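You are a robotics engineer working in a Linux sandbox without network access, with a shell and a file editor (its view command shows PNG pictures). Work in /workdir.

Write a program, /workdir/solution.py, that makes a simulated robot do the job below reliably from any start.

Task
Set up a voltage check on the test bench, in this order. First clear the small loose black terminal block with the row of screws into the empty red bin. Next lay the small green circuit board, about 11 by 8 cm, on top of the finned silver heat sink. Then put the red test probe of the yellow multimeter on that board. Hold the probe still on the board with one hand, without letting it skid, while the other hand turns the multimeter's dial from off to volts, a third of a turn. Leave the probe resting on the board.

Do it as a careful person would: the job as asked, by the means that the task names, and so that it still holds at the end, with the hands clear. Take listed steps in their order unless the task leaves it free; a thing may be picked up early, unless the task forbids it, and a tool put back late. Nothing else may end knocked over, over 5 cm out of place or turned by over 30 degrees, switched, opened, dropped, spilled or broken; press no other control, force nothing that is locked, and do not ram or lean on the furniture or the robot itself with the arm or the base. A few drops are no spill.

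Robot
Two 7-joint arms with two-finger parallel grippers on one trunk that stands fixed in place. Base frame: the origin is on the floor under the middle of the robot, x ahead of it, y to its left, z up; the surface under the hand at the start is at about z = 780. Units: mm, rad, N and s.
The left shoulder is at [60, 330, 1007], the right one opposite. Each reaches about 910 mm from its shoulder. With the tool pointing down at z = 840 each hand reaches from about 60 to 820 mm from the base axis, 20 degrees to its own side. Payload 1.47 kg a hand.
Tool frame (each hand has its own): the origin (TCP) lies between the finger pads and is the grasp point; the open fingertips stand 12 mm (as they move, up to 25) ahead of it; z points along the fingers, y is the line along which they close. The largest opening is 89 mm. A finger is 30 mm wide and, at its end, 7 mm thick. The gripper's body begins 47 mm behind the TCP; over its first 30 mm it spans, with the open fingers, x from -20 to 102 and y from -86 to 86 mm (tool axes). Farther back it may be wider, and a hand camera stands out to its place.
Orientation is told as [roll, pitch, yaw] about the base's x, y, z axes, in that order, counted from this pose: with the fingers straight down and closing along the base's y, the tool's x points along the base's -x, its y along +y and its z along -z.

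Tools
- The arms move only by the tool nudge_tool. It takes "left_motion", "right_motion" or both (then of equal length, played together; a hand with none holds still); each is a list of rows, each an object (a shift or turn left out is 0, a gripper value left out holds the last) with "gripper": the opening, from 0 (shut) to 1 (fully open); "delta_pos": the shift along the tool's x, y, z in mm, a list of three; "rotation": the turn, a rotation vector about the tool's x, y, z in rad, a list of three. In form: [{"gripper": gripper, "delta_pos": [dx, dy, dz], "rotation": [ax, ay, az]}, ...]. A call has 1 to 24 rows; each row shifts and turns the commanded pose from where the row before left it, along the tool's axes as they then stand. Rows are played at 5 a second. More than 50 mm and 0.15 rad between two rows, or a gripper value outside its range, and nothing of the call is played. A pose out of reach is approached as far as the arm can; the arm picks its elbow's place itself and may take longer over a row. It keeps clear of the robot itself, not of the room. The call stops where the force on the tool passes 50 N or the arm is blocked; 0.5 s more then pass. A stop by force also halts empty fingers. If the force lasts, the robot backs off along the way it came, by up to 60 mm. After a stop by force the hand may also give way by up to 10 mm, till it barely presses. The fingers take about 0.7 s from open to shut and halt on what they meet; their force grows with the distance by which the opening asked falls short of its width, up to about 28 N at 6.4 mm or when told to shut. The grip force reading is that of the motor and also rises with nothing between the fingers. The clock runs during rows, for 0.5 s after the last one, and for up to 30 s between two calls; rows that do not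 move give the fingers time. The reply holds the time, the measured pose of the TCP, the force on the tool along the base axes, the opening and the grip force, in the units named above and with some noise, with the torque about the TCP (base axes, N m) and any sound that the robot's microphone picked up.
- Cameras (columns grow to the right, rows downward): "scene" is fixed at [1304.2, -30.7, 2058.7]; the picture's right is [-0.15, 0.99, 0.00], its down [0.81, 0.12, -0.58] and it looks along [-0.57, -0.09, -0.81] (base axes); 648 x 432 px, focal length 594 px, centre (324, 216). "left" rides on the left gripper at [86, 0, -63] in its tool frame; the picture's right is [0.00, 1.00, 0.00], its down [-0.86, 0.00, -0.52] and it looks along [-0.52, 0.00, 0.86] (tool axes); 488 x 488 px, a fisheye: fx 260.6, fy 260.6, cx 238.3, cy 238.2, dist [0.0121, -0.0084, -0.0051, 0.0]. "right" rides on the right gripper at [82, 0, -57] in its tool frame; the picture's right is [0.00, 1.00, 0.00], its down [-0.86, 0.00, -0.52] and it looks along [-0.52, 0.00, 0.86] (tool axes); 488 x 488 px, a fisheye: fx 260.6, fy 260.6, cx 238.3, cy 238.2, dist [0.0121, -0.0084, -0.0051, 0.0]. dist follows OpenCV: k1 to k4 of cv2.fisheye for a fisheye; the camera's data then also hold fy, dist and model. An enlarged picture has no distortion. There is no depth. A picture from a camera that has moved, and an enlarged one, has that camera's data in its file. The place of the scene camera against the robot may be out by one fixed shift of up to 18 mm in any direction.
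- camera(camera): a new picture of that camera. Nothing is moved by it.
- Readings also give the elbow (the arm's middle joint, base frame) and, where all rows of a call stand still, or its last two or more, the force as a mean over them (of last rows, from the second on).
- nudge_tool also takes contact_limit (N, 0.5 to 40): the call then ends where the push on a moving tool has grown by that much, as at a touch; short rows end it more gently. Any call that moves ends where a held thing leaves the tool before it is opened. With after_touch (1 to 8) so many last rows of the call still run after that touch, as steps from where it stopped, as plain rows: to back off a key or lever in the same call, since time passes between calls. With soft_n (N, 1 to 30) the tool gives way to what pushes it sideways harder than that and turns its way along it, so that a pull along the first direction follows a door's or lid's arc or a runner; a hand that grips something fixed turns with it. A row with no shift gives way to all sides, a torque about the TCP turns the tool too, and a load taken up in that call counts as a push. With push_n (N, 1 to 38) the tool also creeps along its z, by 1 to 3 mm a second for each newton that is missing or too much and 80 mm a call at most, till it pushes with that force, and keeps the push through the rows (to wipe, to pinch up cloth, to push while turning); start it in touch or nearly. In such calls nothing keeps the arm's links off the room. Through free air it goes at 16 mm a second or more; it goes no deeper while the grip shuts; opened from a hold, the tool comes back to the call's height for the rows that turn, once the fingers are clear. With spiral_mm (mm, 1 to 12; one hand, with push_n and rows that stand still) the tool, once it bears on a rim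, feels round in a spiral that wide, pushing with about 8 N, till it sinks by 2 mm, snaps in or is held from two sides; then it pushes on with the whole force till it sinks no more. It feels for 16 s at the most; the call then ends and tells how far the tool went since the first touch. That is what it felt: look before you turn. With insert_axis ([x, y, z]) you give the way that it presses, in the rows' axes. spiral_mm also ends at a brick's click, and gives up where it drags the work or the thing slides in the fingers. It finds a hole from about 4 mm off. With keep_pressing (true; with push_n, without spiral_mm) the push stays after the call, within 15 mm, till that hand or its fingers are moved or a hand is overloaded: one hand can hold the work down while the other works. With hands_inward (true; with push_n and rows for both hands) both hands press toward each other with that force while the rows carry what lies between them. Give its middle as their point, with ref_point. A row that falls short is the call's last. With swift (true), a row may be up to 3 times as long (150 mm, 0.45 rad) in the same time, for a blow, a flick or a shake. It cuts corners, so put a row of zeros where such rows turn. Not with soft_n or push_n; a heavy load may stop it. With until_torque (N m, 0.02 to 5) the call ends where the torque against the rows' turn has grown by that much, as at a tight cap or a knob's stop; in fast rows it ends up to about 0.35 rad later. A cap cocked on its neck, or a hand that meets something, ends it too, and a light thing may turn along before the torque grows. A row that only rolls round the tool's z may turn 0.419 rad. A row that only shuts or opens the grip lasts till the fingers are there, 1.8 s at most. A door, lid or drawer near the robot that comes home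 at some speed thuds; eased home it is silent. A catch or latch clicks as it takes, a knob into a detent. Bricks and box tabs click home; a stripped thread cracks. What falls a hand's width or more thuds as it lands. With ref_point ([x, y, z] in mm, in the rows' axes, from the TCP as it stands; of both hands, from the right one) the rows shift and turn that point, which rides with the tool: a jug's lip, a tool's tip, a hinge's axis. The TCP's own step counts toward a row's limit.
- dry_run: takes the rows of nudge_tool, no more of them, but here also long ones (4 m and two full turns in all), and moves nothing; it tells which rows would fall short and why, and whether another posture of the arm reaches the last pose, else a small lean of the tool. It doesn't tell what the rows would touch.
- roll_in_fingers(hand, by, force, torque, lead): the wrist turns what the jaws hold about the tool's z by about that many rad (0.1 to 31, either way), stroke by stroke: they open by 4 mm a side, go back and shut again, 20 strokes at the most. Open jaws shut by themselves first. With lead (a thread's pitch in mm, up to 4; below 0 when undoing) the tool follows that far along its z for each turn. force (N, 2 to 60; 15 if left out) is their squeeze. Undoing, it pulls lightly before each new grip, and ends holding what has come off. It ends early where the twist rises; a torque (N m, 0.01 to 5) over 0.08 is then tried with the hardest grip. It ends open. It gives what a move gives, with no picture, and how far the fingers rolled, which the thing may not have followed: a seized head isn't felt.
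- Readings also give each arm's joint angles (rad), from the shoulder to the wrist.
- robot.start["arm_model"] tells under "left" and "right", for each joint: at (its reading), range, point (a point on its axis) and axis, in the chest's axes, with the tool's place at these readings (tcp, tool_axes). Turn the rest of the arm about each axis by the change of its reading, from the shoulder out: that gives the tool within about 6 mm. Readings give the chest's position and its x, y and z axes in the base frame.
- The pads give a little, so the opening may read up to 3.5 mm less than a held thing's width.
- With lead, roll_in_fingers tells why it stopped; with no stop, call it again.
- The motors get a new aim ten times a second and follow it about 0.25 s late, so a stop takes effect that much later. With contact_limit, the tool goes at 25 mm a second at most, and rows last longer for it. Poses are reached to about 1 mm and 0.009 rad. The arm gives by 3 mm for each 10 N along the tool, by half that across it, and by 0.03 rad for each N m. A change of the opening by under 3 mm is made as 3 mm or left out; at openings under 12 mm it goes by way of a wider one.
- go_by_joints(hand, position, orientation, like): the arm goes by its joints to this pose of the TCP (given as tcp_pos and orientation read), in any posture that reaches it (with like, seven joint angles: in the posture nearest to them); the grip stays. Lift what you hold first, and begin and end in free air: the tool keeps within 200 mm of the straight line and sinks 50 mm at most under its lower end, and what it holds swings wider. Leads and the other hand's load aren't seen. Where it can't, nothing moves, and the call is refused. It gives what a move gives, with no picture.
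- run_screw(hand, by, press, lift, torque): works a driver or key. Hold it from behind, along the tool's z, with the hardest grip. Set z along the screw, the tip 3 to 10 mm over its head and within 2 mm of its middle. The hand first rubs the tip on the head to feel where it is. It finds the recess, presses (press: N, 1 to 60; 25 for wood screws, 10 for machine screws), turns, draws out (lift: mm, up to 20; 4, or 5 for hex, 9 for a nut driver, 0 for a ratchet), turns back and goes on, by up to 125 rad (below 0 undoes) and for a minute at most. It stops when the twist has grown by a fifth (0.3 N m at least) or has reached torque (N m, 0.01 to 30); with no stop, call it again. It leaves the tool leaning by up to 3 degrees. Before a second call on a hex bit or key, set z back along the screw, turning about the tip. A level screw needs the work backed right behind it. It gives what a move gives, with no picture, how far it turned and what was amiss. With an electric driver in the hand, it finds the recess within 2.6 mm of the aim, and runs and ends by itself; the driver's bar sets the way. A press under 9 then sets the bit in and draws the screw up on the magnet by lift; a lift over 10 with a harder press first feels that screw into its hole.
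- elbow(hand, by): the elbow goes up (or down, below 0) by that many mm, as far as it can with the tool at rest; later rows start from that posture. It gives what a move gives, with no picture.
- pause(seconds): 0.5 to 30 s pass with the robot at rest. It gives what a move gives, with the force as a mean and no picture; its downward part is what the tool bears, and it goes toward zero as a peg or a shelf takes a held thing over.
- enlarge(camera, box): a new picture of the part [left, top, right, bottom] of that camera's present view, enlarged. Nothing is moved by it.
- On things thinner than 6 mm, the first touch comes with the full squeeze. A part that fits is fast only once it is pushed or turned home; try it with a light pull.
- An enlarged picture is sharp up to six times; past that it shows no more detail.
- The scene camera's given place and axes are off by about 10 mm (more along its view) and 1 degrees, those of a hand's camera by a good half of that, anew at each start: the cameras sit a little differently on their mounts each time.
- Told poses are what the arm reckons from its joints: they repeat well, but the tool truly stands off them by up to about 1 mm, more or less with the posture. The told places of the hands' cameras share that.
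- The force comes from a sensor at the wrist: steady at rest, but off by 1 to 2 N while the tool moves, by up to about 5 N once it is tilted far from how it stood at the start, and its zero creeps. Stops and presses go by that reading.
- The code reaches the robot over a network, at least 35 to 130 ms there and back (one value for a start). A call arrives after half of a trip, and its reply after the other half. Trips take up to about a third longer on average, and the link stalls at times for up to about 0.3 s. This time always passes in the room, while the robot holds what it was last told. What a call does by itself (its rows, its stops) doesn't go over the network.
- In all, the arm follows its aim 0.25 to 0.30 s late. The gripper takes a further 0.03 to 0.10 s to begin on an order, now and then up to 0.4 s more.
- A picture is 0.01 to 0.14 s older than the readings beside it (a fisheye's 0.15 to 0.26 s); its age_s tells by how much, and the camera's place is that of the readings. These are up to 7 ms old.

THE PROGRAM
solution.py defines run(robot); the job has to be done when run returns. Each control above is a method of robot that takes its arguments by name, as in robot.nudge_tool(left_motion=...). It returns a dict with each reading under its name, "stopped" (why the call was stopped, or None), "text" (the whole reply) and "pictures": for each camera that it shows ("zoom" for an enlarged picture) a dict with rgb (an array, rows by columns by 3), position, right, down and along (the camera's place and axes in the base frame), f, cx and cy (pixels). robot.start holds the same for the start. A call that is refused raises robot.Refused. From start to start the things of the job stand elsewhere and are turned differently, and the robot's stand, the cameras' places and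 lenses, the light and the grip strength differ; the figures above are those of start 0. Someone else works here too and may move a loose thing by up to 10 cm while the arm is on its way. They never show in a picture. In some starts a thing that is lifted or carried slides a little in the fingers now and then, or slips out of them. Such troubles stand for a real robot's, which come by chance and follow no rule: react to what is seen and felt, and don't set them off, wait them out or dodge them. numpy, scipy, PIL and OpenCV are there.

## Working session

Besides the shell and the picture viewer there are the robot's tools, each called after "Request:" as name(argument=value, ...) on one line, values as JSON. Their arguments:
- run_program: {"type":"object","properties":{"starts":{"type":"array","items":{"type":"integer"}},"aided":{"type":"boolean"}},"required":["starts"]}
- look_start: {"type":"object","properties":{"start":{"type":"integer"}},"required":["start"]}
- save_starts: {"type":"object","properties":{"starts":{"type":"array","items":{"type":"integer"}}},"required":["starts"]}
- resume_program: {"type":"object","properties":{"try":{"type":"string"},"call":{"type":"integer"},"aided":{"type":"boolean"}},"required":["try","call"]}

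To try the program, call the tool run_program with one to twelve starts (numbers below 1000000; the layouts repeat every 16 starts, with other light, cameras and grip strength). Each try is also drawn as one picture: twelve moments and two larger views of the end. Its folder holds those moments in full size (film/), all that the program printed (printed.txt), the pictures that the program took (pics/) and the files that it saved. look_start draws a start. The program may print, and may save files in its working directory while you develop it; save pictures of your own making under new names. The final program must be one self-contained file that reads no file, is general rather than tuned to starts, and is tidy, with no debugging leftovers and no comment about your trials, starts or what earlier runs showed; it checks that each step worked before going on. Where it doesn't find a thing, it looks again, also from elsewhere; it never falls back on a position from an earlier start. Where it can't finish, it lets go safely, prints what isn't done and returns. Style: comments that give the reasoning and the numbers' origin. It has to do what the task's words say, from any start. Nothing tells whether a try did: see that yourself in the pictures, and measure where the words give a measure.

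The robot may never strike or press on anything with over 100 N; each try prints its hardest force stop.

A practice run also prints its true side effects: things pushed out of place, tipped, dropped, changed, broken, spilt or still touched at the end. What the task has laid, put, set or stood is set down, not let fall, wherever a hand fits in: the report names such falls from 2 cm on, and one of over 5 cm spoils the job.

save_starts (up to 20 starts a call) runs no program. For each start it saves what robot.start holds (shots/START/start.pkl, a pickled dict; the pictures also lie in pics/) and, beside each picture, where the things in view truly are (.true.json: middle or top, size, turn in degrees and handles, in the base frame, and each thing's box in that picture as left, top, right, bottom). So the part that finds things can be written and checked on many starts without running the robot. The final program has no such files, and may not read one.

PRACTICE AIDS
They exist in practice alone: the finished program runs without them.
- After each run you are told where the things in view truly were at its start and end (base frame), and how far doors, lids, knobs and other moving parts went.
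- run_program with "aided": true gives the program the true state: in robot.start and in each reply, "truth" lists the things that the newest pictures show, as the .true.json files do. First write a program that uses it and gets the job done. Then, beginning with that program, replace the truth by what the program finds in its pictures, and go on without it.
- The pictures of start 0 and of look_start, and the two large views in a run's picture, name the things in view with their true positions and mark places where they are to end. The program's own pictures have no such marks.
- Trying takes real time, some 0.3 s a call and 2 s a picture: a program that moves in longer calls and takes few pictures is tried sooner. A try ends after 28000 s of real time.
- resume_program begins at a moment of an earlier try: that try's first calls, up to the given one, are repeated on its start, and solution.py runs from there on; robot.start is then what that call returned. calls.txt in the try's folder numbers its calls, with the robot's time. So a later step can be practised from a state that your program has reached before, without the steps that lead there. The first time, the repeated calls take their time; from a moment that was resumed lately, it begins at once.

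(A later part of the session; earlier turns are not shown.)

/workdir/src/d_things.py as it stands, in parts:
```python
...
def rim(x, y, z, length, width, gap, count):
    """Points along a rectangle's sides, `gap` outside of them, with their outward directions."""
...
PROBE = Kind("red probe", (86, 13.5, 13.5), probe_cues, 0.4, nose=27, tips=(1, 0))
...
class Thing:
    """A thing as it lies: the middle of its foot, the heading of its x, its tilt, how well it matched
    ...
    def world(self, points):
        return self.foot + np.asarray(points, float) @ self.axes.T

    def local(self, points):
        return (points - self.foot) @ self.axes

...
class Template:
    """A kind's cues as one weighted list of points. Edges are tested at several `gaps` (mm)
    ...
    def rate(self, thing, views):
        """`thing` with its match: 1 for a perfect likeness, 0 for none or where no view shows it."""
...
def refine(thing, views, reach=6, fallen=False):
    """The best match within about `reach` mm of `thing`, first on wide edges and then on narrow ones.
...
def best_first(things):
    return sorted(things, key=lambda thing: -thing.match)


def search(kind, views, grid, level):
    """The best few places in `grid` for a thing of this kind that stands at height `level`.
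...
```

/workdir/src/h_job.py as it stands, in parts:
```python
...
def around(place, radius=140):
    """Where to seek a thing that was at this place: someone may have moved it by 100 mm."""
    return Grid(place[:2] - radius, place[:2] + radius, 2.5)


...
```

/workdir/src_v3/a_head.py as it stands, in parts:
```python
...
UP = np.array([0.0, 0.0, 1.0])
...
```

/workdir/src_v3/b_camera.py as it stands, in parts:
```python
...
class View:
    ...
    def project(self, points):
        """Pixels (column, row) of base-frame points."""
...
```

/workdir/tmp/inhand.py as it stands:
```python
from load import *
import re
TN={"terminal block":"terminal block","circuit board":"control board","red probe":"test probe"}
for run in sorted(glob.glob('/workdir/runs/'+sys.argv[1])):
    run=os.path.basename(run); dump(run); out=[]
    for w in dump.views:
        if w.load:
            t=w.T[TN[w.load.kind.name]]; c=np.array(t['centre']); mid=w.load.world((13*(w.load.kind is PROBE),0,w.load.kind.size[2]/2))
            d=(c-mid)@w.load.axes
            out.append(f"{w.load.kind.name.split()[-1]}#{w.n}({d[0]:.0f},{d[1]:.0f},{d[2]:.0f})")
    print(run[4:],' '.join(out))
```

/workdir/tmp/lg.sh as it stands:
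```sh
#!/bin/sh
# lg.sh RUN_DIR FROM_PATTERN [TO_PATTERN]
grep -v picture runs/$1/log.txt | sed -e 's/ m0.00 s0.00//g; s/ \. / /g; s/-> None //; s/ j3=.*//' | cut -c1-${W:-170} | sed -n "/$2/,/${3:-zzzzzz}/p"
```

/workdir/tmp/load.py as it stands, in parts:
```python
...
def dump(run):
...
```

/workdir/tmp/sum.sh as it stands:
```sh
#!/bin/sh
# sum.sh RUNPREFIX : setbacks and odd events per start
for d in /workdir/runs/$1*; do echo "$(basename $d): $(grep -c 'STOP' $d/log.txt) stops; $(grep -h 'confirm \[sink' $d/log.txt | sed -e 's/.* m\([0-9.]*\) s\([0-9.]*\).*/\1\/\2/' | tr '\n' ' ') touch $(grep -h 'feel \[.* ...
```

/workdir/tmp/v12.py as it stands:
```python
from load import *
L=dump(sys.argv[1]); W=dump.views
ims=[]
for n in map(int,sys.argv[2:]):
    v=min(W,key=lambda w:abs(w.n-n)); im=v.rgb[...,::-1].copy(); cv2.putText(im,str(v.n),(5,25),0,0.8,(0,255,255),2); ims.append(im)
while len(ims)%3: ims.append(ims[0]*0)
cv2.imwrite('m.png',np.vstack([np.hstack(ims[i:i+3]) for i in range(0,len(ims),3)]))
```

Request:
run_program(starts=[130,139,140,141,142,143,144,146], aided=true)

```text
start 130: the program ran to its end; ended at 214 s after 109 calls; force stops 0; side effects: none; picture: runs/023_start130/film.png
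truly, at the start (base frame, mm): terminal block middle [782.0, -147.0, 792.0], turned 169.0 degrees; red reject bin top [529.0, -381.0, 784.0], turned 90.0 degrees; control board middle [670.0, -160.0, 790.0], turned 0.0 degrees; heat sink middle [550.0, -97.0, 798.0], turned 0.0 degrees; test probe middle [451.0, -150.0, 787.0], turned -123.0 degrees; multimeter dial middle [513.0, 320.0, 833.0], turned to 0.0 degrees (shut 0.0, open 240.0); parts bin middle [529.0, -381.0, 817.0], turned 90.0 degrees; test probe middle [564.0, 24.0, 787.0], turned -85.0 degrees; load bank handwheel middle [590.0, 183.0, 828.0], turned to 0.0 degrees (shut 0.0, open 180.0); scope probe middle [668.0, -56.0, 787.0], turned -82.0 degrees
truly, at the end (base frame, mm): terminal block middle [531.0, -376.0, 796.0], turned 90.0 degrees; red reject bin top [529.0, -381.0, 784.0], turned 90.0 degrees; control board middle [550.0, -97.0, 826.0], turned -90.0 degrees; heat sink middle [550.0, -97.0, 798.0], turned 0.0 degrees; test probe middle [552.0, -100.0, 843.0], turned -56.0 degrees; multimeter dial middle [513.0, 320.0, 833.0], turned to 119.2 degrees (shut 0.0, open 240.0); multimeter middle [527.0, 323.0, 800.0], turned -78.0 degrees; parts bin middle [529.0, -381.0, 817.0], turned 90.0 degrees; bench breaker lever middle [700.0, 346.0, 877.0], turned to 60.0 degrees (shut 0.0, open 60.0); load bank handwheel middle [590.0, 183.0, 828.0], turned to 0.0 degrees (shut 0.0, open 180.0); probe lead middle [417.0, 218.0, 693.0]; test probe middle [564.0, 24.0, 787.0], turned -85.0 degrees
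truly, parts that move: multimeter dial turns from 0 (shut) to 240 (open) degrees: 0 at the start, 0 to 119.2 on the way, 119.2 at the end; load bank handwheel turns from 0 (shut) to 180 (open) degrees: 0 at the start, 0 to 0 on the way, 0 at the end; bench breaker lever turns from 0 (shut) to 60 (open) degrees: 60 at the start, 60 to 60 on the way, 60 at the end
Done.
t=214 calls=109 pics=30 cpu=38

start 139: the program ran to its end; ended at 216 s after 112 calls; force stops 0; side effects: none; picture: runs/023_start139/film.png
truly, at the start (base frame, mm): terminal block middle [821.0, -322.0, 792.0], turned -115.0 degrees; red reject bin top [636.0, -532.0, 784.0], turned -132.0 degrees; control board middle [641.0, -296.0, 790.0], turned -60.0 degrees; heat sink middle [449.0, -240.0, 798.0], turned 130.0 degrees; test probe middle [493.0, 58.0, 787.0], turned -44.0 degrees; multimeter dial middle [513.0, 270.0, 833.0], turned to 0.0 degrees (shut 0.0, open 240.0); load bank handwheel middle [590.0, 133.0, 828.0], turned to 0.0 degrees (shut 0.0, open 180.0); multimeter middle [528.0, 274.0, 800.0], turned -78.0 degrees; test probe middle [564.0, -26.0, 787.0], turned -85.0 degrees; probe lead middle [417.0, 169.0, 693.0]; bench breaker lever middle [700.0, 296.0, 877.0], turned to 60.0 degrees (shut 0.0, open 60.0)
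truly, at the end (base frame, mm): terminal block middle [633.0, -535.0, 796.0], turned -41.0 degrees; red reject bin top [636.0, -532.0, 784.0], turned -132.0 degrees; control board middle [449.0, -242.0, 826.0], turned -140.0 degrees; heat sink middle [449.0, -240.0, 798.0], turned 130.0 degrees; test probe middle [452.0, -247.0, 843.0], turned -76.0 degrees; multimeter dial middle [514.0, 269.0, 833.0], turned to 119.1 degrees (shut 0.0, open 240.0); multimeter middle [528.0, 272.0, 800.0], turned -79.0 degrees; bench breaker lever middle [700.0, 296.0, 877.0], turned to 60.0 degrees (shut 0.0, open 60.0); parts bin middle [636.0, -532.0, 817.0], turned -132.0 degrees; load bank handwheel middle [590.0, 133.0, 828.0], turned to 0.0 degrees (shut 0.0, open 180.0); probe lead middle [415.0, 168.0, 691.0]; bit case middle [730.0, 555.0, 794.0], turned -85.0 degrees
truly, parts that move: multimeter dial turns from 0 (shut) to 240 (open) degrees: 0 at the start, 0 to 119.1 on the way, 119.1 at the end; load bank handwheel turns from 0 (shut) to 180 (open) degrees: 0 at the start, 0 to 0 on the way, 0 at the end; bench breaker lever turns from 0 (shut) to 60 (open) degrees: 60 at the start, 60 to 60 on the way, 60 at the end; meter box range dial turns from 0 (shut) to 240 (open) degrees: 0 at the start, 0 to 0 on the way, 0 at the end; meter box power switch turns from 0 (shut) to 60 (open) degrees: 60 at the start, 60 to 60 on the way, 60 at the end
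Done.
t=216 calls=112 pics=30 cpu=35

start 140: the program ran to its end; ended at 505 s after 281 calls; force stops 0; side effects: none; picture: runs/023_start140/film.png
truly, at the start (base frame, mm): terminal block middle [692.0, -430.0, 792.0], turned -53.0 degrees; red reject bin top [502.0, -580.0, 784.0], turned 30.0 degrees; control board middle [620.0, -260.0, 790.0], turned 0.0 degrees; heat sink middle [445.0, -230.0, 798.0], turned -57.0 degrees; test probe middle [506.0, 32.0, 788.0], turned 12.0 degrees; multimeter dial middle [463.0, 220.0, 833.0], turned to 0.0 degrees (shut 0.0, open 240.0); load bank handwheel middle [540.0, 83.0, 828.0], turned to 0.0 degrees (shut 0.0, open 180.0); bench breaker lever middle [650.0, 246.0, 877.0], turned to 60.0 degrees (shut 0.0, open 60.0); multimeter middle [478.0, 224.0, 800.0], turned -78.0 degrees; test probe middle [515.0, -76.0, 787.0], turned -85.0 degrees; scope lead middle [803.0, -12.0, 919.0]; meter box range dial middle [894.0, 128.0, 1101.0], turned to 0.0 degrees (shut 0.0, open 240.0); parts bin middle [502.0, -580.0, 817.0], turned 30.0 degrees; scope probe middle [618.0, -156.0, 787.0], turned -82.0 degrees; meter box power switch middle [894.0, -12.0, 1100.0], turned to 60.0 degrees (shut 0.0, open 60.0); sense lead middle [857.0, 58.0, 891.0]
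truly, at the end (base frame, mm): terminal block middle [502.0, -581.0, 796.0], turned 30.0 degrees; red reject bin top [502.0, -580.0, 784.0], turned 30.0 degrees; control board middle [445.0, -229.0, 826.0], turned 34.0 degrees; heat sink middle [445.0, -230.0, 798.0], turned -57.0 degrees; test probe middle [506.0, 32.0, 788.0], turned 12.0 degrees; multimeter dial middle [463.0, 220.0, 833.0], turned to 0.0 degrees (shut 0.0, open 240.0); parts bin middle [502.0, -580.0, 817.0], turned 30.0 degrees; bench breaker lever middle [650.0, 246.0, 877.0], turned to 60.0 degrees (shut 0.0, open 60.0); multimeter middle [478.0, 224.0, 800.0], turned -78.0 degrees; load bank handwheel middle [540.0, 83.0, 828.0], turned to 0.0 degrees (shut 0.0, open 180.0); bit case middle [680.0, 505.0, 794.0], turned -85.0 degrees; probe lead middle [367.0, 119.0, 693.0]
truly, parts that move: multimeter dial turns from 0 (shut) to 240 (open) degrees: 0 at the start, 0 to 0 on the way, 0 at the end; load bank handwheel turns from 0 (shut) to 180 (open) degrees: 0 at the start, 0 to 0 on the way, 0 at the end; bench breaker lever turns from 0 (shut) to 60 (open) degrees: 60 at the start, 60 to 60 on the way, 60 at the end; meter box range dial turns from 0 (shut) to 240 (open) degrees: 0 at the start, 0 to 0 on the way, 0 at the end; meter box power switch turns from 0 (shut) to 60 (open) degrees: 60 at the start, 60 to 60 on the way, 60 at the end; circuit breaker lever turns from 0 (shut) to 50 (open) degrees: -0 at the start, -0 to -0 on the way, -0 at the end
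Setback: the terminal block was moved
Setback: something slipped from the right hand
Setback: the red probe was moved
Setback: the red probe was moved
Setback: the red probe was moved
Setback: the red probe was moved
Setback: the red probe was moved
Setback: the red probe was moved
Setback: the red probe was moved
Setback: the red probe was moved
Setback: the red probe was moved
Setback: the red probe was moved
Setback: the red probe was moved
Setback: the red probe was moved
Stopped: 12 tries didn't leave the red probe on the board
Not done: leave the red probe on the board; turn the dial to volts while the probe is held
t=505 calls=281 pics=86 cpu=114

start 141: the program ran to its end; ended at 204 s after 111 calls; force stops 0; side effects: none; picture: runs/023_start141/film.png
truly, at the start (base frame, mm): terminal block middle [788.0, -346.0, 792.0], turned -81.0 degrees; red reject bin top [480.0, -482.0, 784.0], turned 139.0 degrees; control board middle [637.0, -252.0, 790.0], turned -160.0 degrees; heat sink middle [426.0, -169.0, 798.0], turned 158.0 degrees; test probe middle [436.0, -35.0, 787.0], turned 91.0 degrees; multimeter dial middle [463.0, 271.0, 833.0], turned to 0.0 degrees (shut 0.0, open 240.0); load bank handwheel middle [540.0, 133.0, 828.0], turned to 0.0 degrees (shut 0.0, open 180.0); multimeter middle [478.0, 274.0, 800.0], turned -78.0 degrees; test probe middle [514.0, -26.0, 787.0], turned -85.0 degrees; bench breaker lever middle [650.0, 296.0, 877.0], turned to 60.0 degrees (shut 0.0, open 60.0)
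truly, at the end (base frame, mm): terminal block middle [483.0, -486.0, 796.0], turned -132.0 degrees; red reject bin top [480.0, -482.0, 784.0], turned 139.0 degrees; control board middle [426.0, -169.0, 826.0], turned -111.0 degrees; heat sink middle [426.0, -169.0, 798.0], turned 158.0 degrees; test probe middle [425.0, -177.0, 843.0], turned -68.0 degrees; multimeter dial middle [462.0, 269.0, 833.0], turned to 118.8 degrees (shut 0.0, open 240.0); parts bin middle [480.0, -482.0, 817.0], turned 139.0 degrees; multimeter middle [476.0, 272.0, 800.0], turned -79.0 degrees; load bank handwheel middle [540.0, 133.0, 828.0], turned to 0.0 degrees (shut 0.0, open 180.0); probe lead middle [367.0, 168.0, 693.0]
truly, parts that move: multimeter dial turns from 0 (shut) to 240 (open) degrees: 0 at the start, 0 to 119 on the way, 118.8 at the end; load bank handwheel turns from 0 (shut) to 180 (open) degrees: 0 at the start, 0 to 0 on the way, 0 at the end; bench breaker lever turns from 0 (shut) to 60 (open) degrees: 60 at the start, 60 to 60 on the way, 60 at the end
Done.
t=204 calls=111 pics=30 cpu=35

start 142: the program ran to its end; ended at 334 s after 165 calls; force stops 0; side effects: none; picture: runs/023_start142/film.png
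truly, at the start (base frame, mm): terminal block middle [487.0, -185.0, 792.0], turned 70.0 degrees; red reject bin top [479.0, -384.0, 784.0], turned 150.0 degrees; control board middle [632.0, -175.0, 790.0], turned 0.0 degrees; heat sink middle [392.0, -144.0, 798.0], turned 8.0 degrees; test probe middle [379.0, 17.0, 787.0], turned -121.0 degrees; multimeter dial middle [463.0, 320.0, 833.0], turned to 0.0 degrees (shut 0.0, open 240.0); load bank handwheel middle [540.0, 183.0, 828.0], turned to 0.0 degrees (shut 0.0, open 180.0); parts bin middle [479.0, -384.0, 817.0], turned 150.0 degrees; multimeter middle [478.0, 324.0, 800.0], turned -78.0 degrees; test probe middle [514.0, 24.0, 787.0], turned -85.0 degrees
truly, at the end (base frame, mm): terminal block middle [484.0, -385.0, 796.0], turned 120.0 degrees; red reject bin top [479.0, -384.0, 784.0], turned 150.0 degrees; control board middle [394.0, -143.0, 826.0], turned -82.0 degrees; heat sink middle [392.0, -144.0, 798.0], turned 8.0 degrees; test probe middle [396.0, -145.0, 843.0], turned -75.0 degrees; multimeter dial middle [463.0, 320.0, 833.0], turned to 118.7 degrees (shut 0.0, open 240.0); multimeter middle [478.0, 323.0, 800.0], turned -79.0 degrees; bench breaker lever middle [650.0, 346.0, 877.0], turned to 60.0 degrees (shut 0.0, open 60.0); parts bin middle [479.0, -384.0, 817.0], turned 150.0 degrees; load bank handwheel middle [540.0, 183.0, 828.0], turned to 0.0 degrees (shut 0.0, open 180.0); probe lead middle [369.0, 218.0, 693.0]; test probe middle [514.0, 24.0, 787.0], turned -85.0 degrees; bit case middle [680.0, 605.0, 794.0], turned -85.0 degrees
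truly, parts that move: multimeter dial turns from 0 (shut) to 240 (open) degrees: 0 at the start, 0 to 118.9 on the way, 118.7 at the end; load bank handwheel turns from 0 (shut) to 180 (open) degrees: 0 at the start, 0 to 0 on the way, 0 at the end; bench breaker lever turns from 0 (shut) to 60 (open) degrees: 60 at the start, 60 to 60 on the way, 60 at the end; meter box power switch turns from 0 (shut) to 60 (open) degrees: 60 at the start, 60 to 60 on the way, 60 at the end; meter box range dial turns from 0 (shut) to 240 (open) degrees: 0 at the start, 0 to 0 on the way, 0 at the end
Setback: something slipped from the right hand
Setback: the terminal block was moved
Done.
t=334 calls=165 pics=48 cpu=67

start 143: the program ran to its end; ended at 202 s after 109 calls; force stops 0; side effects: none; picture: runs/023_start143/film.png
truly, at the start (base frame, mm): terminal block middle [806.0, -494.0, 792.0], turned -132.0 degrees; red reject bin top [508.0, -536.0, 784.0], turned 124.0 degrees; control board middle [684.0, -317.0, 790.0], turned -15.0 degrees; heat sink middle [470.0, -293.0, 798.0], turned -94.0 degrees; test probe middle [466.0, -167.0, 787.0], turned -64.0 degrees; multimeter dial middle [513.0, 220.0, 833.0], turned to 0.0 degrees (shut 0.0, open 240.0); load bank handwheel middle [590.0, 83.0, 828.0], turned to 0.0 degrees (shut 0.0, open 180.0); test probe middle [564.0, -76.0, 787.0], turned -85.0 degrees; parts bin middle [508.0, -536.0, 817.0], turned 124.0 degrees
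truly, at the end (base frame, mm): terminal block middle [512.0, -539.0, 796.0], turned -146.0 degrees; red reject bin top [508.0, -536.0, 784.0], turned 124.0 degrees; control board middle [469.0, -292.0, 826.0], turned -4.0 degrees; heat sink middle [470.0, -293.0, 798.0], turned -94.0 degrees; test probe middle [473.0, -292.0, 843.0], turned -63.0 degrees; multimeter dial middle [513.0, 221.0, 833.0], turned to 119.2 degrees (shut 0.0, open 240.0); parts bin middle [508.0, -536.0, 817.0], turned 124.0 degrees; multimeter middle [528.0, 224.0, 800.0], turned -79.0 degrees; load bank handwheel middle [590.0, 83.0, 828.0], turned to 0.0 degrees (shut 0.0, open 180.0); bit case middle [730.0, 505.0, 794.0], turned -85.0 degrees; probe lead middle [417.0, 118.0, 693.0]
truly, parts that move: multimeter dial turns from 0 (shut) to 240 (open) degrees: 0 at the start, 0 to 119.4 on the way, 119.2 at the end; load bank handwheel turns from 0 (shut) to 180 (open) degrees: 0 at the start, 0 to 0 on the way, 0 at the end; bench breaker lever turns from 0 (shut) to 60 (open) degrees: 60 at the start, 60 to 60 on the way, 60 at the end; meter box range dial turns from 0 (shut) to 240 (open) degrees: 0 at the start, 0 to 0 on the way, 0 at the end
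Done.
t=202 calls=109 pics=30 cpu=36

start 144: the program ran to its end; ended at 205 s after 110 calls; force stops 0; side effects: none; picture: runs/023_start144/film.png
truly, at the start (base frame, mm): terminal block middle [778.0, -232.0, 792.0], turned 146.0 degrees; red reject bin top [507.0, -589.0, 784.0], turned 97.0 degrees; control board middle [620.0, -260.0, 790.0], turned 0.0 degrees; heat sink middle [504.0, -211.0, 798.0], turned -2.0 degrees; test probe middle [408.0, -184.0, 787.0], turned 103.0 degrees; multimeter dial middle [463.0, 220.0, 833.0], turned to 0.0 degrees (shut 0.0, open 240.0); load bank handwheel middle [540.0, 83.0, 828.0], turned to 0.0 degrees (shut 0.0, open 180.0); test probe middle [514.0, -76.0, 787.0], turned -85.0 degrees; multimeter middle [478.0, 224.0, 800.0], turned -78.0 degrees; bench breaker lever middle [650.0, 246.0, 877.0], turned to 60.0 degrees (shut 0.0, open 60.0); scope probe middle [618.0, -156.0, 787.0], turned -82.0 degrees; scope lead middle [803.0, -12.0, 919.0]; probe lead middle [367.0, 119.0, 693.0]; hook-up wire middle [733.0, -71.0, 783.0]; probe lead middle [357.0, 8.0, 666.0]; sense lead middle [857.0, 58.0, 891.0]
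truly, at the end (base frame, mm): terminal block middle [509.0, -583.0, 796.0], turned 97.0 degrees; red reject bin top [507.0, -589.0, 784.0], turned 97.0 degrees; control board middle [504.0, -211.0, 826.0], turned 88.0 degrees; heat sink middle [504.0, -211.0, 798.0], turned -2.0 degrees; test probe middle [510.0, -215.0, 843.0], turned -55.0 degrees; multimeter dial middle [464.0, 220.0, 833.0], turned to 118.3 degrees (shut 0.0, open 240.0); parts bin middle [507.0, -589.0, 817.0], turned 97.0 degrees; multimeter middle [478.0, 223.0, 800.0], turned -79.0 degrees; load bank handwheel middle [540.0, 83.0, 828.0], turned to 0.0 degrees (shut 0.0, open 180.0); bit case middle [680.0, 505.0, 794.0], turned -85.0 degrees; probe lead middle [366.0, 118.0, 693.0]
truly, parts that move: multimeter dial turns from 0 (shut) to 240 (open) degrees: 0 at the start, 0 to 118.4 on the way, 118.3 at the end; load bank handwheel turns from 0 (shut) to 180 (open) degrees: 0 at the start, 0 to 0 on the way, 0 at the end; bench breaker lever turns from 0 (shut) to 60 (open) degrees: 60 at the start, 60 to 60 on the way, 60 at the end; circuit breaker lever turns from 0 (shut) to 50 (open) degrees: -0 at the start, -0 to -0 on the way, -0 at the end
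Done.
t=205 calls=110 pics=30 cpu=38

start 146: the program ran to its end; ended at 378 s after 196 calls; force stops 0; side effects: spare sink was pushed out of place; picture: runs/023_start146/film.png
truly, at the start (base frame, mm): terminal block middle [782.0, -147.0, 792.0], turned 169.0 degrees; red reject bin top [529.0, -381.0, 784.0], turned 90.0 degrees; control board middle [670.0, -160.0, 790.0], turned 0.0 degrees; heat sink middle [550.0, -97.0, 798.0], turned 0.0 degrees; test probe middle [451.0, -150.0, 787.0], turned -123.0 degrees; multimeter dial middle [513.0, 320.0, 833.0], turned to 0.0 degrees (shut 0.0, open 240.0); load bank handwheel middle [590.0, 183.0, 828.0], turned to 0.0 degrees (shut 0.0, open 180.0); parts bin middle [529.0, -381.0, 817.0], turned 90.0 degrees; test probe middle [564.0, 24.0, 787.0], turned -85.0 degrees; multimeter middle [528.0, 324.0, 800.0], turned -78.0 degrees
truly, at the end (base frame, mm): terminal block middle [530.0, -376.0, 796.0], turned 89.0 degrees; red reject bin top [529.0, -381.0, 784.0], turned 90.0 degrees; control board middle [549.0, -20.0, 826.0], turned -46.0 degrees; heat sink middle [548.0, -19.0, 798.0], turned 44.0 degrees; test probe middle [551.0, -25.0, 843.0], turned -47.0 degrees; multimeter dial middle [512.0, 318.0, 833.0], turned to 118.8 degrees (shut 0.0, open 240.0); multimeter middle [527.0, 321.0, 800.0], turned -79.0 degrees; parts bin middle [529.0, -381.0, 817.0], turned 90.0 degrees; bench breaker lever middle [700.0, 346.0, 877.0], turned to 60.0 degrees (shut 0.0, open 60.0); load bank handwheel middle [590.0, 183.0, 828.0], turned to 0.0 degrees (shut 0.0, open 180.0); probe lead middle [417.0, 223.0, 691.0]; test probe middle [526.0, 63.0, 787.0], turned -117.0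 degrees
truly, parts that move: multimeter dial turns from 0 (shut) to 240 (open) degrees: 0 at the start, 0 to 119 on the way, 118.8 at the end; load bank handwheel turns from 0 (shut) to 180 (open) degrees: 0 at the start, 0 to 0 on the way, 0 at the end; bench breaker lever turns from 0 (shut) to 60 (open) degrees: 60 at the start, 60 to 60 on the way, 60 at the end
Setback: something slipped from the right hand
Done.
t=378 calls=196 pics=57 cpu=67
```

```bash
cd /workdir; tmp/sum.sh 023; W=150 tmp/lg.sh 023_start140 'plan_move \[probe' | head -14; echo; W=150 tmp/lg.sh 023_start146 'plan_move \[probe' 'read_dial' | grep -v "drag_clear.*False"
```

```text
023_start130: 0 stops; 0.04/0.57  touch 0 5 0 
023_start139: 0 stops; 0.12/0.86  touch -1 0 2 
023_start140: 1 stops; 0.25/0.64  touch -4 1 
023_start141: 0 stops; 0.36/0.68  touch 0 5 1 
023_start142: 1 stops; 0.17/0.32  touch -1 12 0 
023_start143: 0 stops; 0.21/0.89  touch 9 0 14 
023_start144: 0 stops; 0.48/0.61  touch 0 6 1 
023_start146: 1 stops; 0.39/0.79 0.00/0.04 0.20/0.43  touch 0 7 -5 0 1 
 210.7 #107 plan_move [probe [left right]] -> [P(3.0 right G(t180 l0 s48 k0 o36) probe(442,-223,836,-66)) True] 
 215.5 #109 find [probe right] -> probe(492,30,780,12 m0.64 s1.00) TRUE [506, 32, 788] 12
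 215.5 #110 plan_move [probe [right]] -> [P(3.2 right G(t180 l0 s48 k0 o36) probe(442,-223,836,-66)) True] 
 215.5 #110 drag_clear [right probe] -> False 
 219.6 #112 confirm [probe right] -> False probe(395,15,780,-9 m0.29 s1.00)
 221.3 #114 plan_move [probe [left right]] -> [P(3.2 right G(t180 l0 s48 k0 o36) probe(442,-223,836,-66)) True] 
 223.8 #116 find [probe right] -> probe(492,29,780,12 m0.60 s1.00) TRUE [506, 32, 788] 12
 223.8 #117 plan_move [probe [right]] -> [P(3.1 right G(t180 l0 s48 k0 o36) probe(442,-223,836,-66)) True] 
 223.8 #117 drag_clear [right probe] -> False 
 227.8 #119 confirm [probe right] -> False probe(395,15,780,-9 m0.31 s1.00)
 229.4 #121 plan_move [probe [left right]] -> [P(3.1 right G(t180 l0 s48 k0 o36) probe(442,-223,836,-66)) True] 
 232.0 #123 find [probe right] -> probe(493,29,780,12 m0.58 s1.00) TRUE [506, 32, 788] 12
 232.0 #124 plan_move [probe [right]] -> [P(3.2 right G(t180 l0 s48 k0 o36) probe(442,-223,836,-66)) True] 
 232.0 #124 drag_clear [right probe] -> False 

 203.9 #97 plan_move [probe [left right]] -> [P(0.9 right G(t0 l0 s12 k0 o36) probe(548,-90,836,-55)) True] 
 208.9 #99 find [probe right] -> probe(458,-140,780,-123 m0.84 s1.00) TRUE [451, -150, 787] -123
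 208.9 #100 plan_move [probe [right]] -> [P(0.9 right G(t0 l0 s12 k0 o36) probe(548,-90,836,-55)) True] 
 213.0 #102 confirm [probe right] -> True probe(457,-141,780,58 m0.79 s1.00)
 217.3 #104 feel [(451,-152,807.8,-122,-0) 4] -> False right at (451,-151,806.9,-122,-1) o35.6 F[0.7 0.  0.5]
 219.0 #105 set_fingers [0] right at (451,-151,807.2,-122,-0) o13.3 F[0.4 0.3 0.3]
 220.2 #106 lift [right] 
 224.0 #108 confirm [board right] -> False board(561,-78,816,-139 m0.10 s0.68)
 224.0 #109 find [board right] -> board(601,-91,816,-53 m0.92 s0.97) TRUE [601, -89, 826] -52
 227.7 #111 confirm [board right] -> False board(675,-116,816,-19 m0.08 s0.94)
 227.7 #112 find [board right] -> board(615,-83,816,-39 m0.79 s0.84) TRUE [615, -81, 826] -38
 230.9 #114 confirm [board right] -> True board(676,-115,816,-16 m0.06 s0.77)
 230.9 #114 aim [right board probe(548,-90,836,-55)] -> probe(611,-78,836,-46) 
 238.3 #116 feel [(620,-86,855.8,-46,-0) 2] -> True right at (620,-87,859.0,-46,-0) o13.3 F[ 1.4 -0.6  1.5]
 239.9 #117 set_fingers [36] right at (619,-87,858.8,-46,-0) o36.0 F[0.1 0.1 0.3]
 242.7 #120 find [board right] -> board(552,-15,816,-42 m0.95 s1.00) TRUE [552, -14, 826] -41
 242.7 #121 find [probe right] -> probe(628,-95,780,-43 m0.85 s1.00) TRUE [526, 63, 787] -117
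 242.7 #122 plan_move [board [left right]] -> [P(0.8 right G(t0 l0 s0 k0 o89) board(550,-96,816,-90)) True] 
 247.7 #124 find [board right] -> board(551,-14,816,-41 m0.86 s1.00) TRUE [552, -14, 826] -41
 247.7 #125 plan_move [board [right]] -> [P(0.8 right G(t0 l0 s0 k0 o89) board(550,-96,816,-90)) True] 
 251.2 #127 confirm [board right] -> True board(533,36,816,-38 m0.03 s1.00)
 255.9 #129 feel [(551,-14,837.1,-41,-0) 4] -> False right at (550,-14,837.2,-41,0) o88.9 F[0.3 0.1 0.3]
 257.6 #130 set_fingers [0] right at (550,-14,837.6,-41,0) o74.9 F[ 0.3 -0.1  0.6]
 258.8 #131 lift [right] 
 262.0 #133 confirm [sink right] -> False sink(520,-191,780,0 m0.00 s0.04)
 265.6 #136 find [sink right] -> sink(549,-21,780,134 m0.56 s0.57) TRUE [548, -19, 798] 44
 268.8 #138 confirm [sink right] -> True sink(519,10,780,134 m0.20 s0.43)
 268.8 #138 aim [right sink board(550,-96,816,-90)] -> board(548,-20,816,-46) 
 275.5 #140 feel [(548,-20,829.1,-46,-0) 2] -> True right at (547,-19,837.6,-46,0) o74.9 F[0.5 0.  0.7]
 276.9 #141 set_fingers [88.8] right at (547,-19,837.6,-46,0) o88.9 F[ 0.4 -0.2  0.3]
 279.6 #144 find [board right] -> board(547,-20,816,-46 m0.86 s1.00) TRUE [548, -20, 826] -46
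 279.6 #145 plan_move [probe [left right]] -> [P(0.3 right G(t0 l0 s0 k0 o36) probe(543,-15,836,-46)) True] 
 284.0 #147 find [probe right] -> probe(629,-95,780,-43 m0.86 s1.00) TRUE [526, 63, 787] -117
 284.0 #148 plan_move [probe [right]] -> [P(0.3 right G(t180 l0 s0 k0 o36) probe(543,-15,836,-46)) True] 
 292.9 #151 confirm [probe right] -> True probe(598,-68,780,-38 m0.22 s1.00)
 297.1 #153 feel [(628,-95,807.8,137,-0) 4] -> False right at (628,-96,808.0,137,-0) o36.0 F[0.  0.  0.6]
 298.8 #154 set_fingers [0] right at (628,-96,808.3,137,-0) o13.0 F[ 0.1 -0.1  0.9]
 300.0 #155 lift [right] 
 304.0 #157 confirm [board right] -> True board(511,-10,816,-126 m0.10 s1.00)
 304.0 #157 aim [right board probe(543,-15,836,-46)] -> probe(543,-16,836,-46) 
 311.0 #159 feel [(543,-16,855.8,134,-0) 2] -> True right at (544,-16,865.2,133,0) o13.3 F[0.4 0.  0.9]
 312.4 #160 set_fingers [36] right at (543,-16,865.0,133,0) o36.0 F[ 0.1 -0.1  0.4]
 315.2 #163 find [board right] -> board(549,-22,816,-46 m0.74 s1.00) TRUE [548, -20, 826] -46
 315.2 #164 find [probe right] -> probe(543,-15,836,-47 m0.78 s1.00) TRUE [526, 63, 787] -117
 318.8 #166 find [probe right] -> probe(542,-15,836,-47 m0.79 s1.00) TRUE [526, 63, 787] -117
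 321.8 #168 confirm [probe right] -> True probe(516,13,836,-47 m0.15 s1.00)
 326.1 #170 feel [(543,-16,863.8,133,-0) 4] -> False right at (543,-16,863.8,133,0) o36.0 F[ 0.  -0.1  0.4]
 327.8 #171 set_fingers [0] right at (543,-16,863.7,133,0) o13.0 F[-0.1  0.   0.2]
 331.6 #173 probe_is_held [] -> True 
 336.7 #175 find [multimeter left] -> multimeter(528,324,780,13 m0.63 s1.00) TRUE [528, 324, 800] -78
 336.7 #176 read_dial [] -> [dial(513,321,822,132) 120.0] 
```

```bash
cd /workdir/tmp; python3 v12.py 023_start146 99 102 108 111 114 120
```

```text
(no output)
```

View /workdir/tmp/m.png

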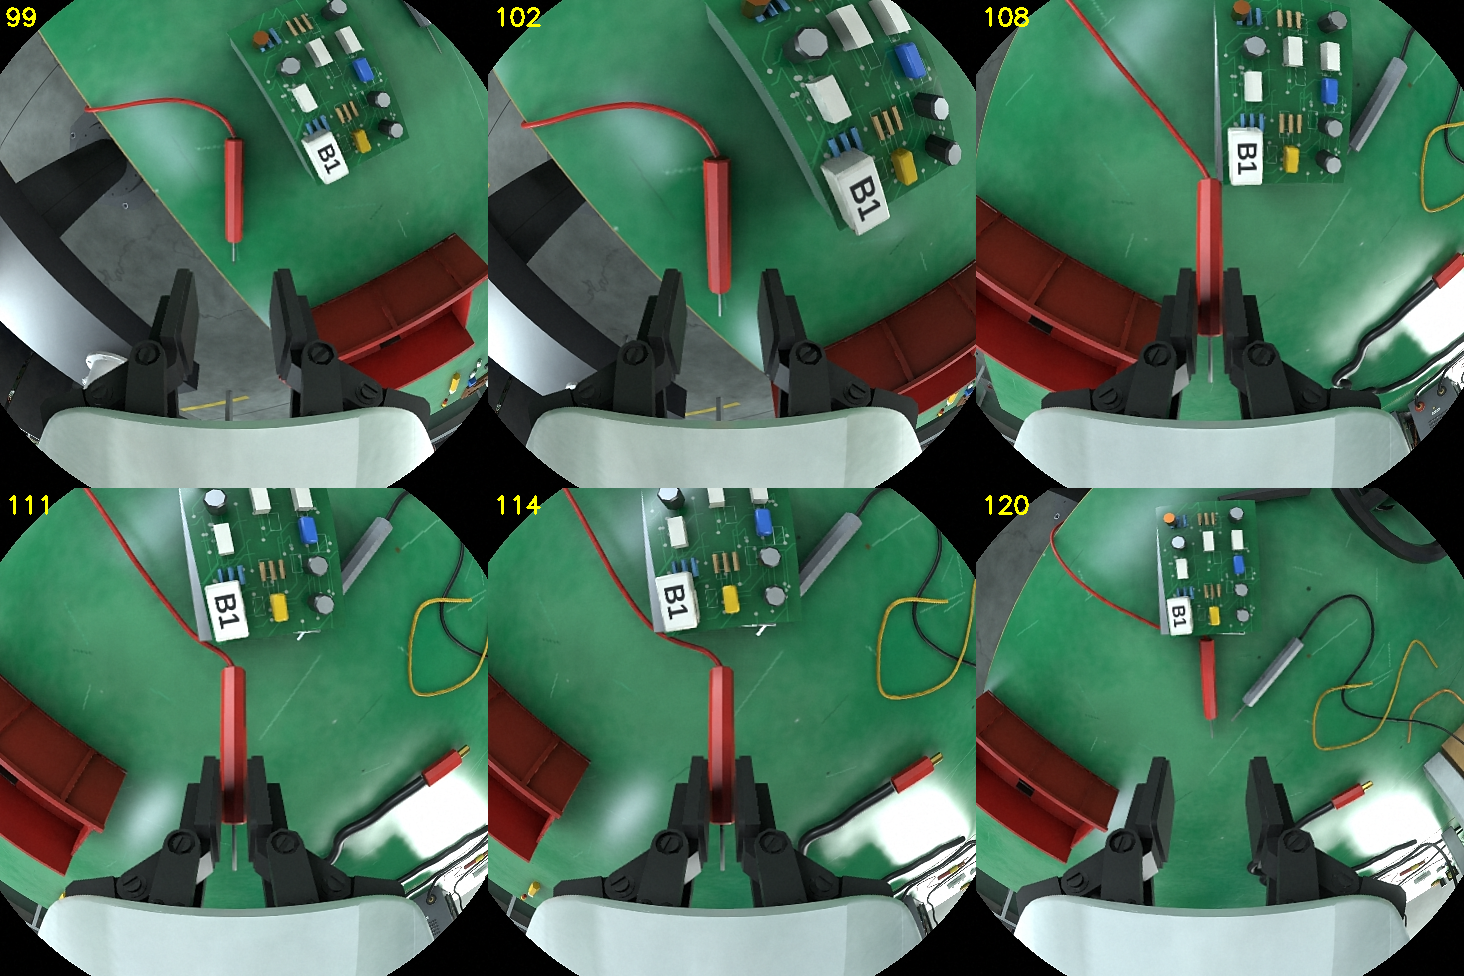

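```bash
cd /workdir/tmp; python3 - <<'E'
from load import *
dump('023_start146')
K=replace(PROBE,tips=(1,0))
for w in dump.views:
    if w.load and w.load.kind is PROBE:
        load=w.load; w.load=None
        T=Template(K,[2,4]); piv=load.world((12,0,7))
        c=[]
        for dz in range(-16,3,3):
          for p in range(-70,40,5):
            t=Thing(K,load.foot,load.heading,p); t=replace(t,foot=t.foot+piv+dz*UP-t.world((12,0,7))); c.append(T.rate(t,[w]))
        b=refine(best_first(c)[0],[w],3,fallen=True)
        print(w.n,w.tcp.round(),load.foot.round(),round(load.heading),'fit',load.local(b.world((0,0,7))).round(1), round(b.pitch), round(b.match,2), 'rear z',b.world((-43,0,0))[2].round(), w.T['test probe'].get('centre'))
E
grep -n "^10[5-9] \|^11[0-7] " ../runs/023_start146/calls.txt | tr '\n' ';'; ls ../runs/023_start146/film; python3 inhand.py '023*'
```

```text
108 [ 619. -190.  894.] [ 612. -180.  867.] -55 fit [  4.    0.4 -17.8] -48 0.66 rear z 812.0 [622.0, -193.0, 857.0]
109 [ 619. -190.  894.] [ 612. -180.  867.] -55 fit [  3.    0.5 -17.5] -49 0.64 rear z 812.0 [622.0, -193.0, 857.0]
111 [ 677. -177.  893.] [ 669. -168.  865.] -48 fit [  4.    0.6 -17.8] -48 0.63 rear z 811.0 [680.0, -180.0, 856.0]
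112 [ 677. -177.  893.] [ 669. -168.  865.] -48 fit [  4.2   0.6 -17.7] -48 0.63 rear z 811.0 [680.0, -180.0, 856.0]
114 [ 697. -164.  895.] [ 689. -156.  867.] -45 fit [  4.8   0.2 -18. ] -46 0.64 rear z 813.0 [700.0, -167.0, 858.0]
157 [490.  83. 896.] [490.  83. 869.] -46 fit [-0.9 -1.   7.6] 5 0.44 rear z 873.0 [526.0, 63.0, 787.0]
105:105 219.0 s nudge_tool;106:106 220.2 s nudge_tool;107:107 224.0 s nudge_tool;108:108 224.2 s camera;109:109 224.8 s camera;110:110 227.7 s nudge_tool;111:111 227.8 s camera;112:112 228.5 s camera;113:113 230.9 s nudge_tool;114:114 231.0 s camera;115:115 233.8 s nudge_tool;116:116 238.3 s nudge_tool;117:117 239.9 s nudge_tool;00_0s.png
01_18s.png
02_55s.png
03_76s.png
04_96s.png
05_119s.png
06_153s.png
07_184s.png
08_217s.png
09_258s.png
10_328s.png
11_378s.png
start130 block#33(2,-0,-0) board#52(-2,0,-5) probe#70(-3,0,-0)
start139 block#33(-0,1,1) board#52(3,0,1) probe#71(-0,-0,-3)
start140 block#43(-1,-0,1) block#80(4,0,4) block#81(4,0,3) board#100(-0,-0,-1)
start141 block#33(-0,-0,-0) board#52(-0,0,-5) probe#71(2,-0,-1)
start142 block#33(-1,0,-4) block#89(0,0,3) board#108(-2,0,-8) probe#126(-4,-0,0)
start143 block#33(-0,-1,-3) board#52(-1,-0,-0) probe#70(-2,0,-4)
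start144 block#33(1,-0,-1) board#52(-1,0,-1) probe#71(-1,-1,-2)
start146 block#33(2,-0,-0) board#90(0,1,-1) probe#108(3,0,-16) probe#109(3,0,-16) probe#111(3,-0,-16) probe#112(3,-0,-16) probe#114(3,0,-16) board#133(1,0,-0) board#134(1,0,-0) board#136(1,0,-1) board#138(1,0,-0) probe#157(27,12,-88)
```

```bash
cd /workdir/tmp; cat > t56.py <<'E'
from load import *
L=dump('023_start140'); prev=None; ims=[]
for d in L:
    if d['call']=='confirm' and d['kind'] is PROBE and d['n']<125:
        old=prev['things'][PROBE]; v=[d['v']]
        new=refine(old,v); rival=search(old.kind,v,around(old.foot),old.foot[2])[0]
        print(d['n'],[(t.foot.round(),round(t.heading),round(t.match,2),round(t.seen,2)) for t in (old,new,rival)])
        if not ims:
          for w in (prev.get('v') or pv,d['v']):
            im=cv2.resize(w.rgb[...,::-1],None,fx=1.5,fy=1.5)
            for t,c in ((old,(0,255,255)),(rival,(255,255,0))):
                for p in w.project(t.world(rim(0,0,7,86,13,0,20)[0])): cv2.circle(im,tuple(((p+.5)*1.5).astype(int)),1,c,-1)
            ims.append(im)
    if d.get('v'): pv=d['v']
    if d.get('things'): prev=d
cv2.imwrite('m.png',np.hstack(ims))
E
python3 t56.py
```

```text
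112 [(array([492.,  30., 780.]), 12, 0.64, 1.0), (array([498.,  30., 780.]), 12, 0.35, 1.0), (array([492.,  31., 780.]), 187, 0.46, 1.0)]
119 [(array([492.,  29., 780.]), 12, 0.6, 1.0), (array([497.,  30., 780.]), 12, 0.35, 1.0), (array([526.,  37., 780.]), 192, 0.43, 0.75)]
```

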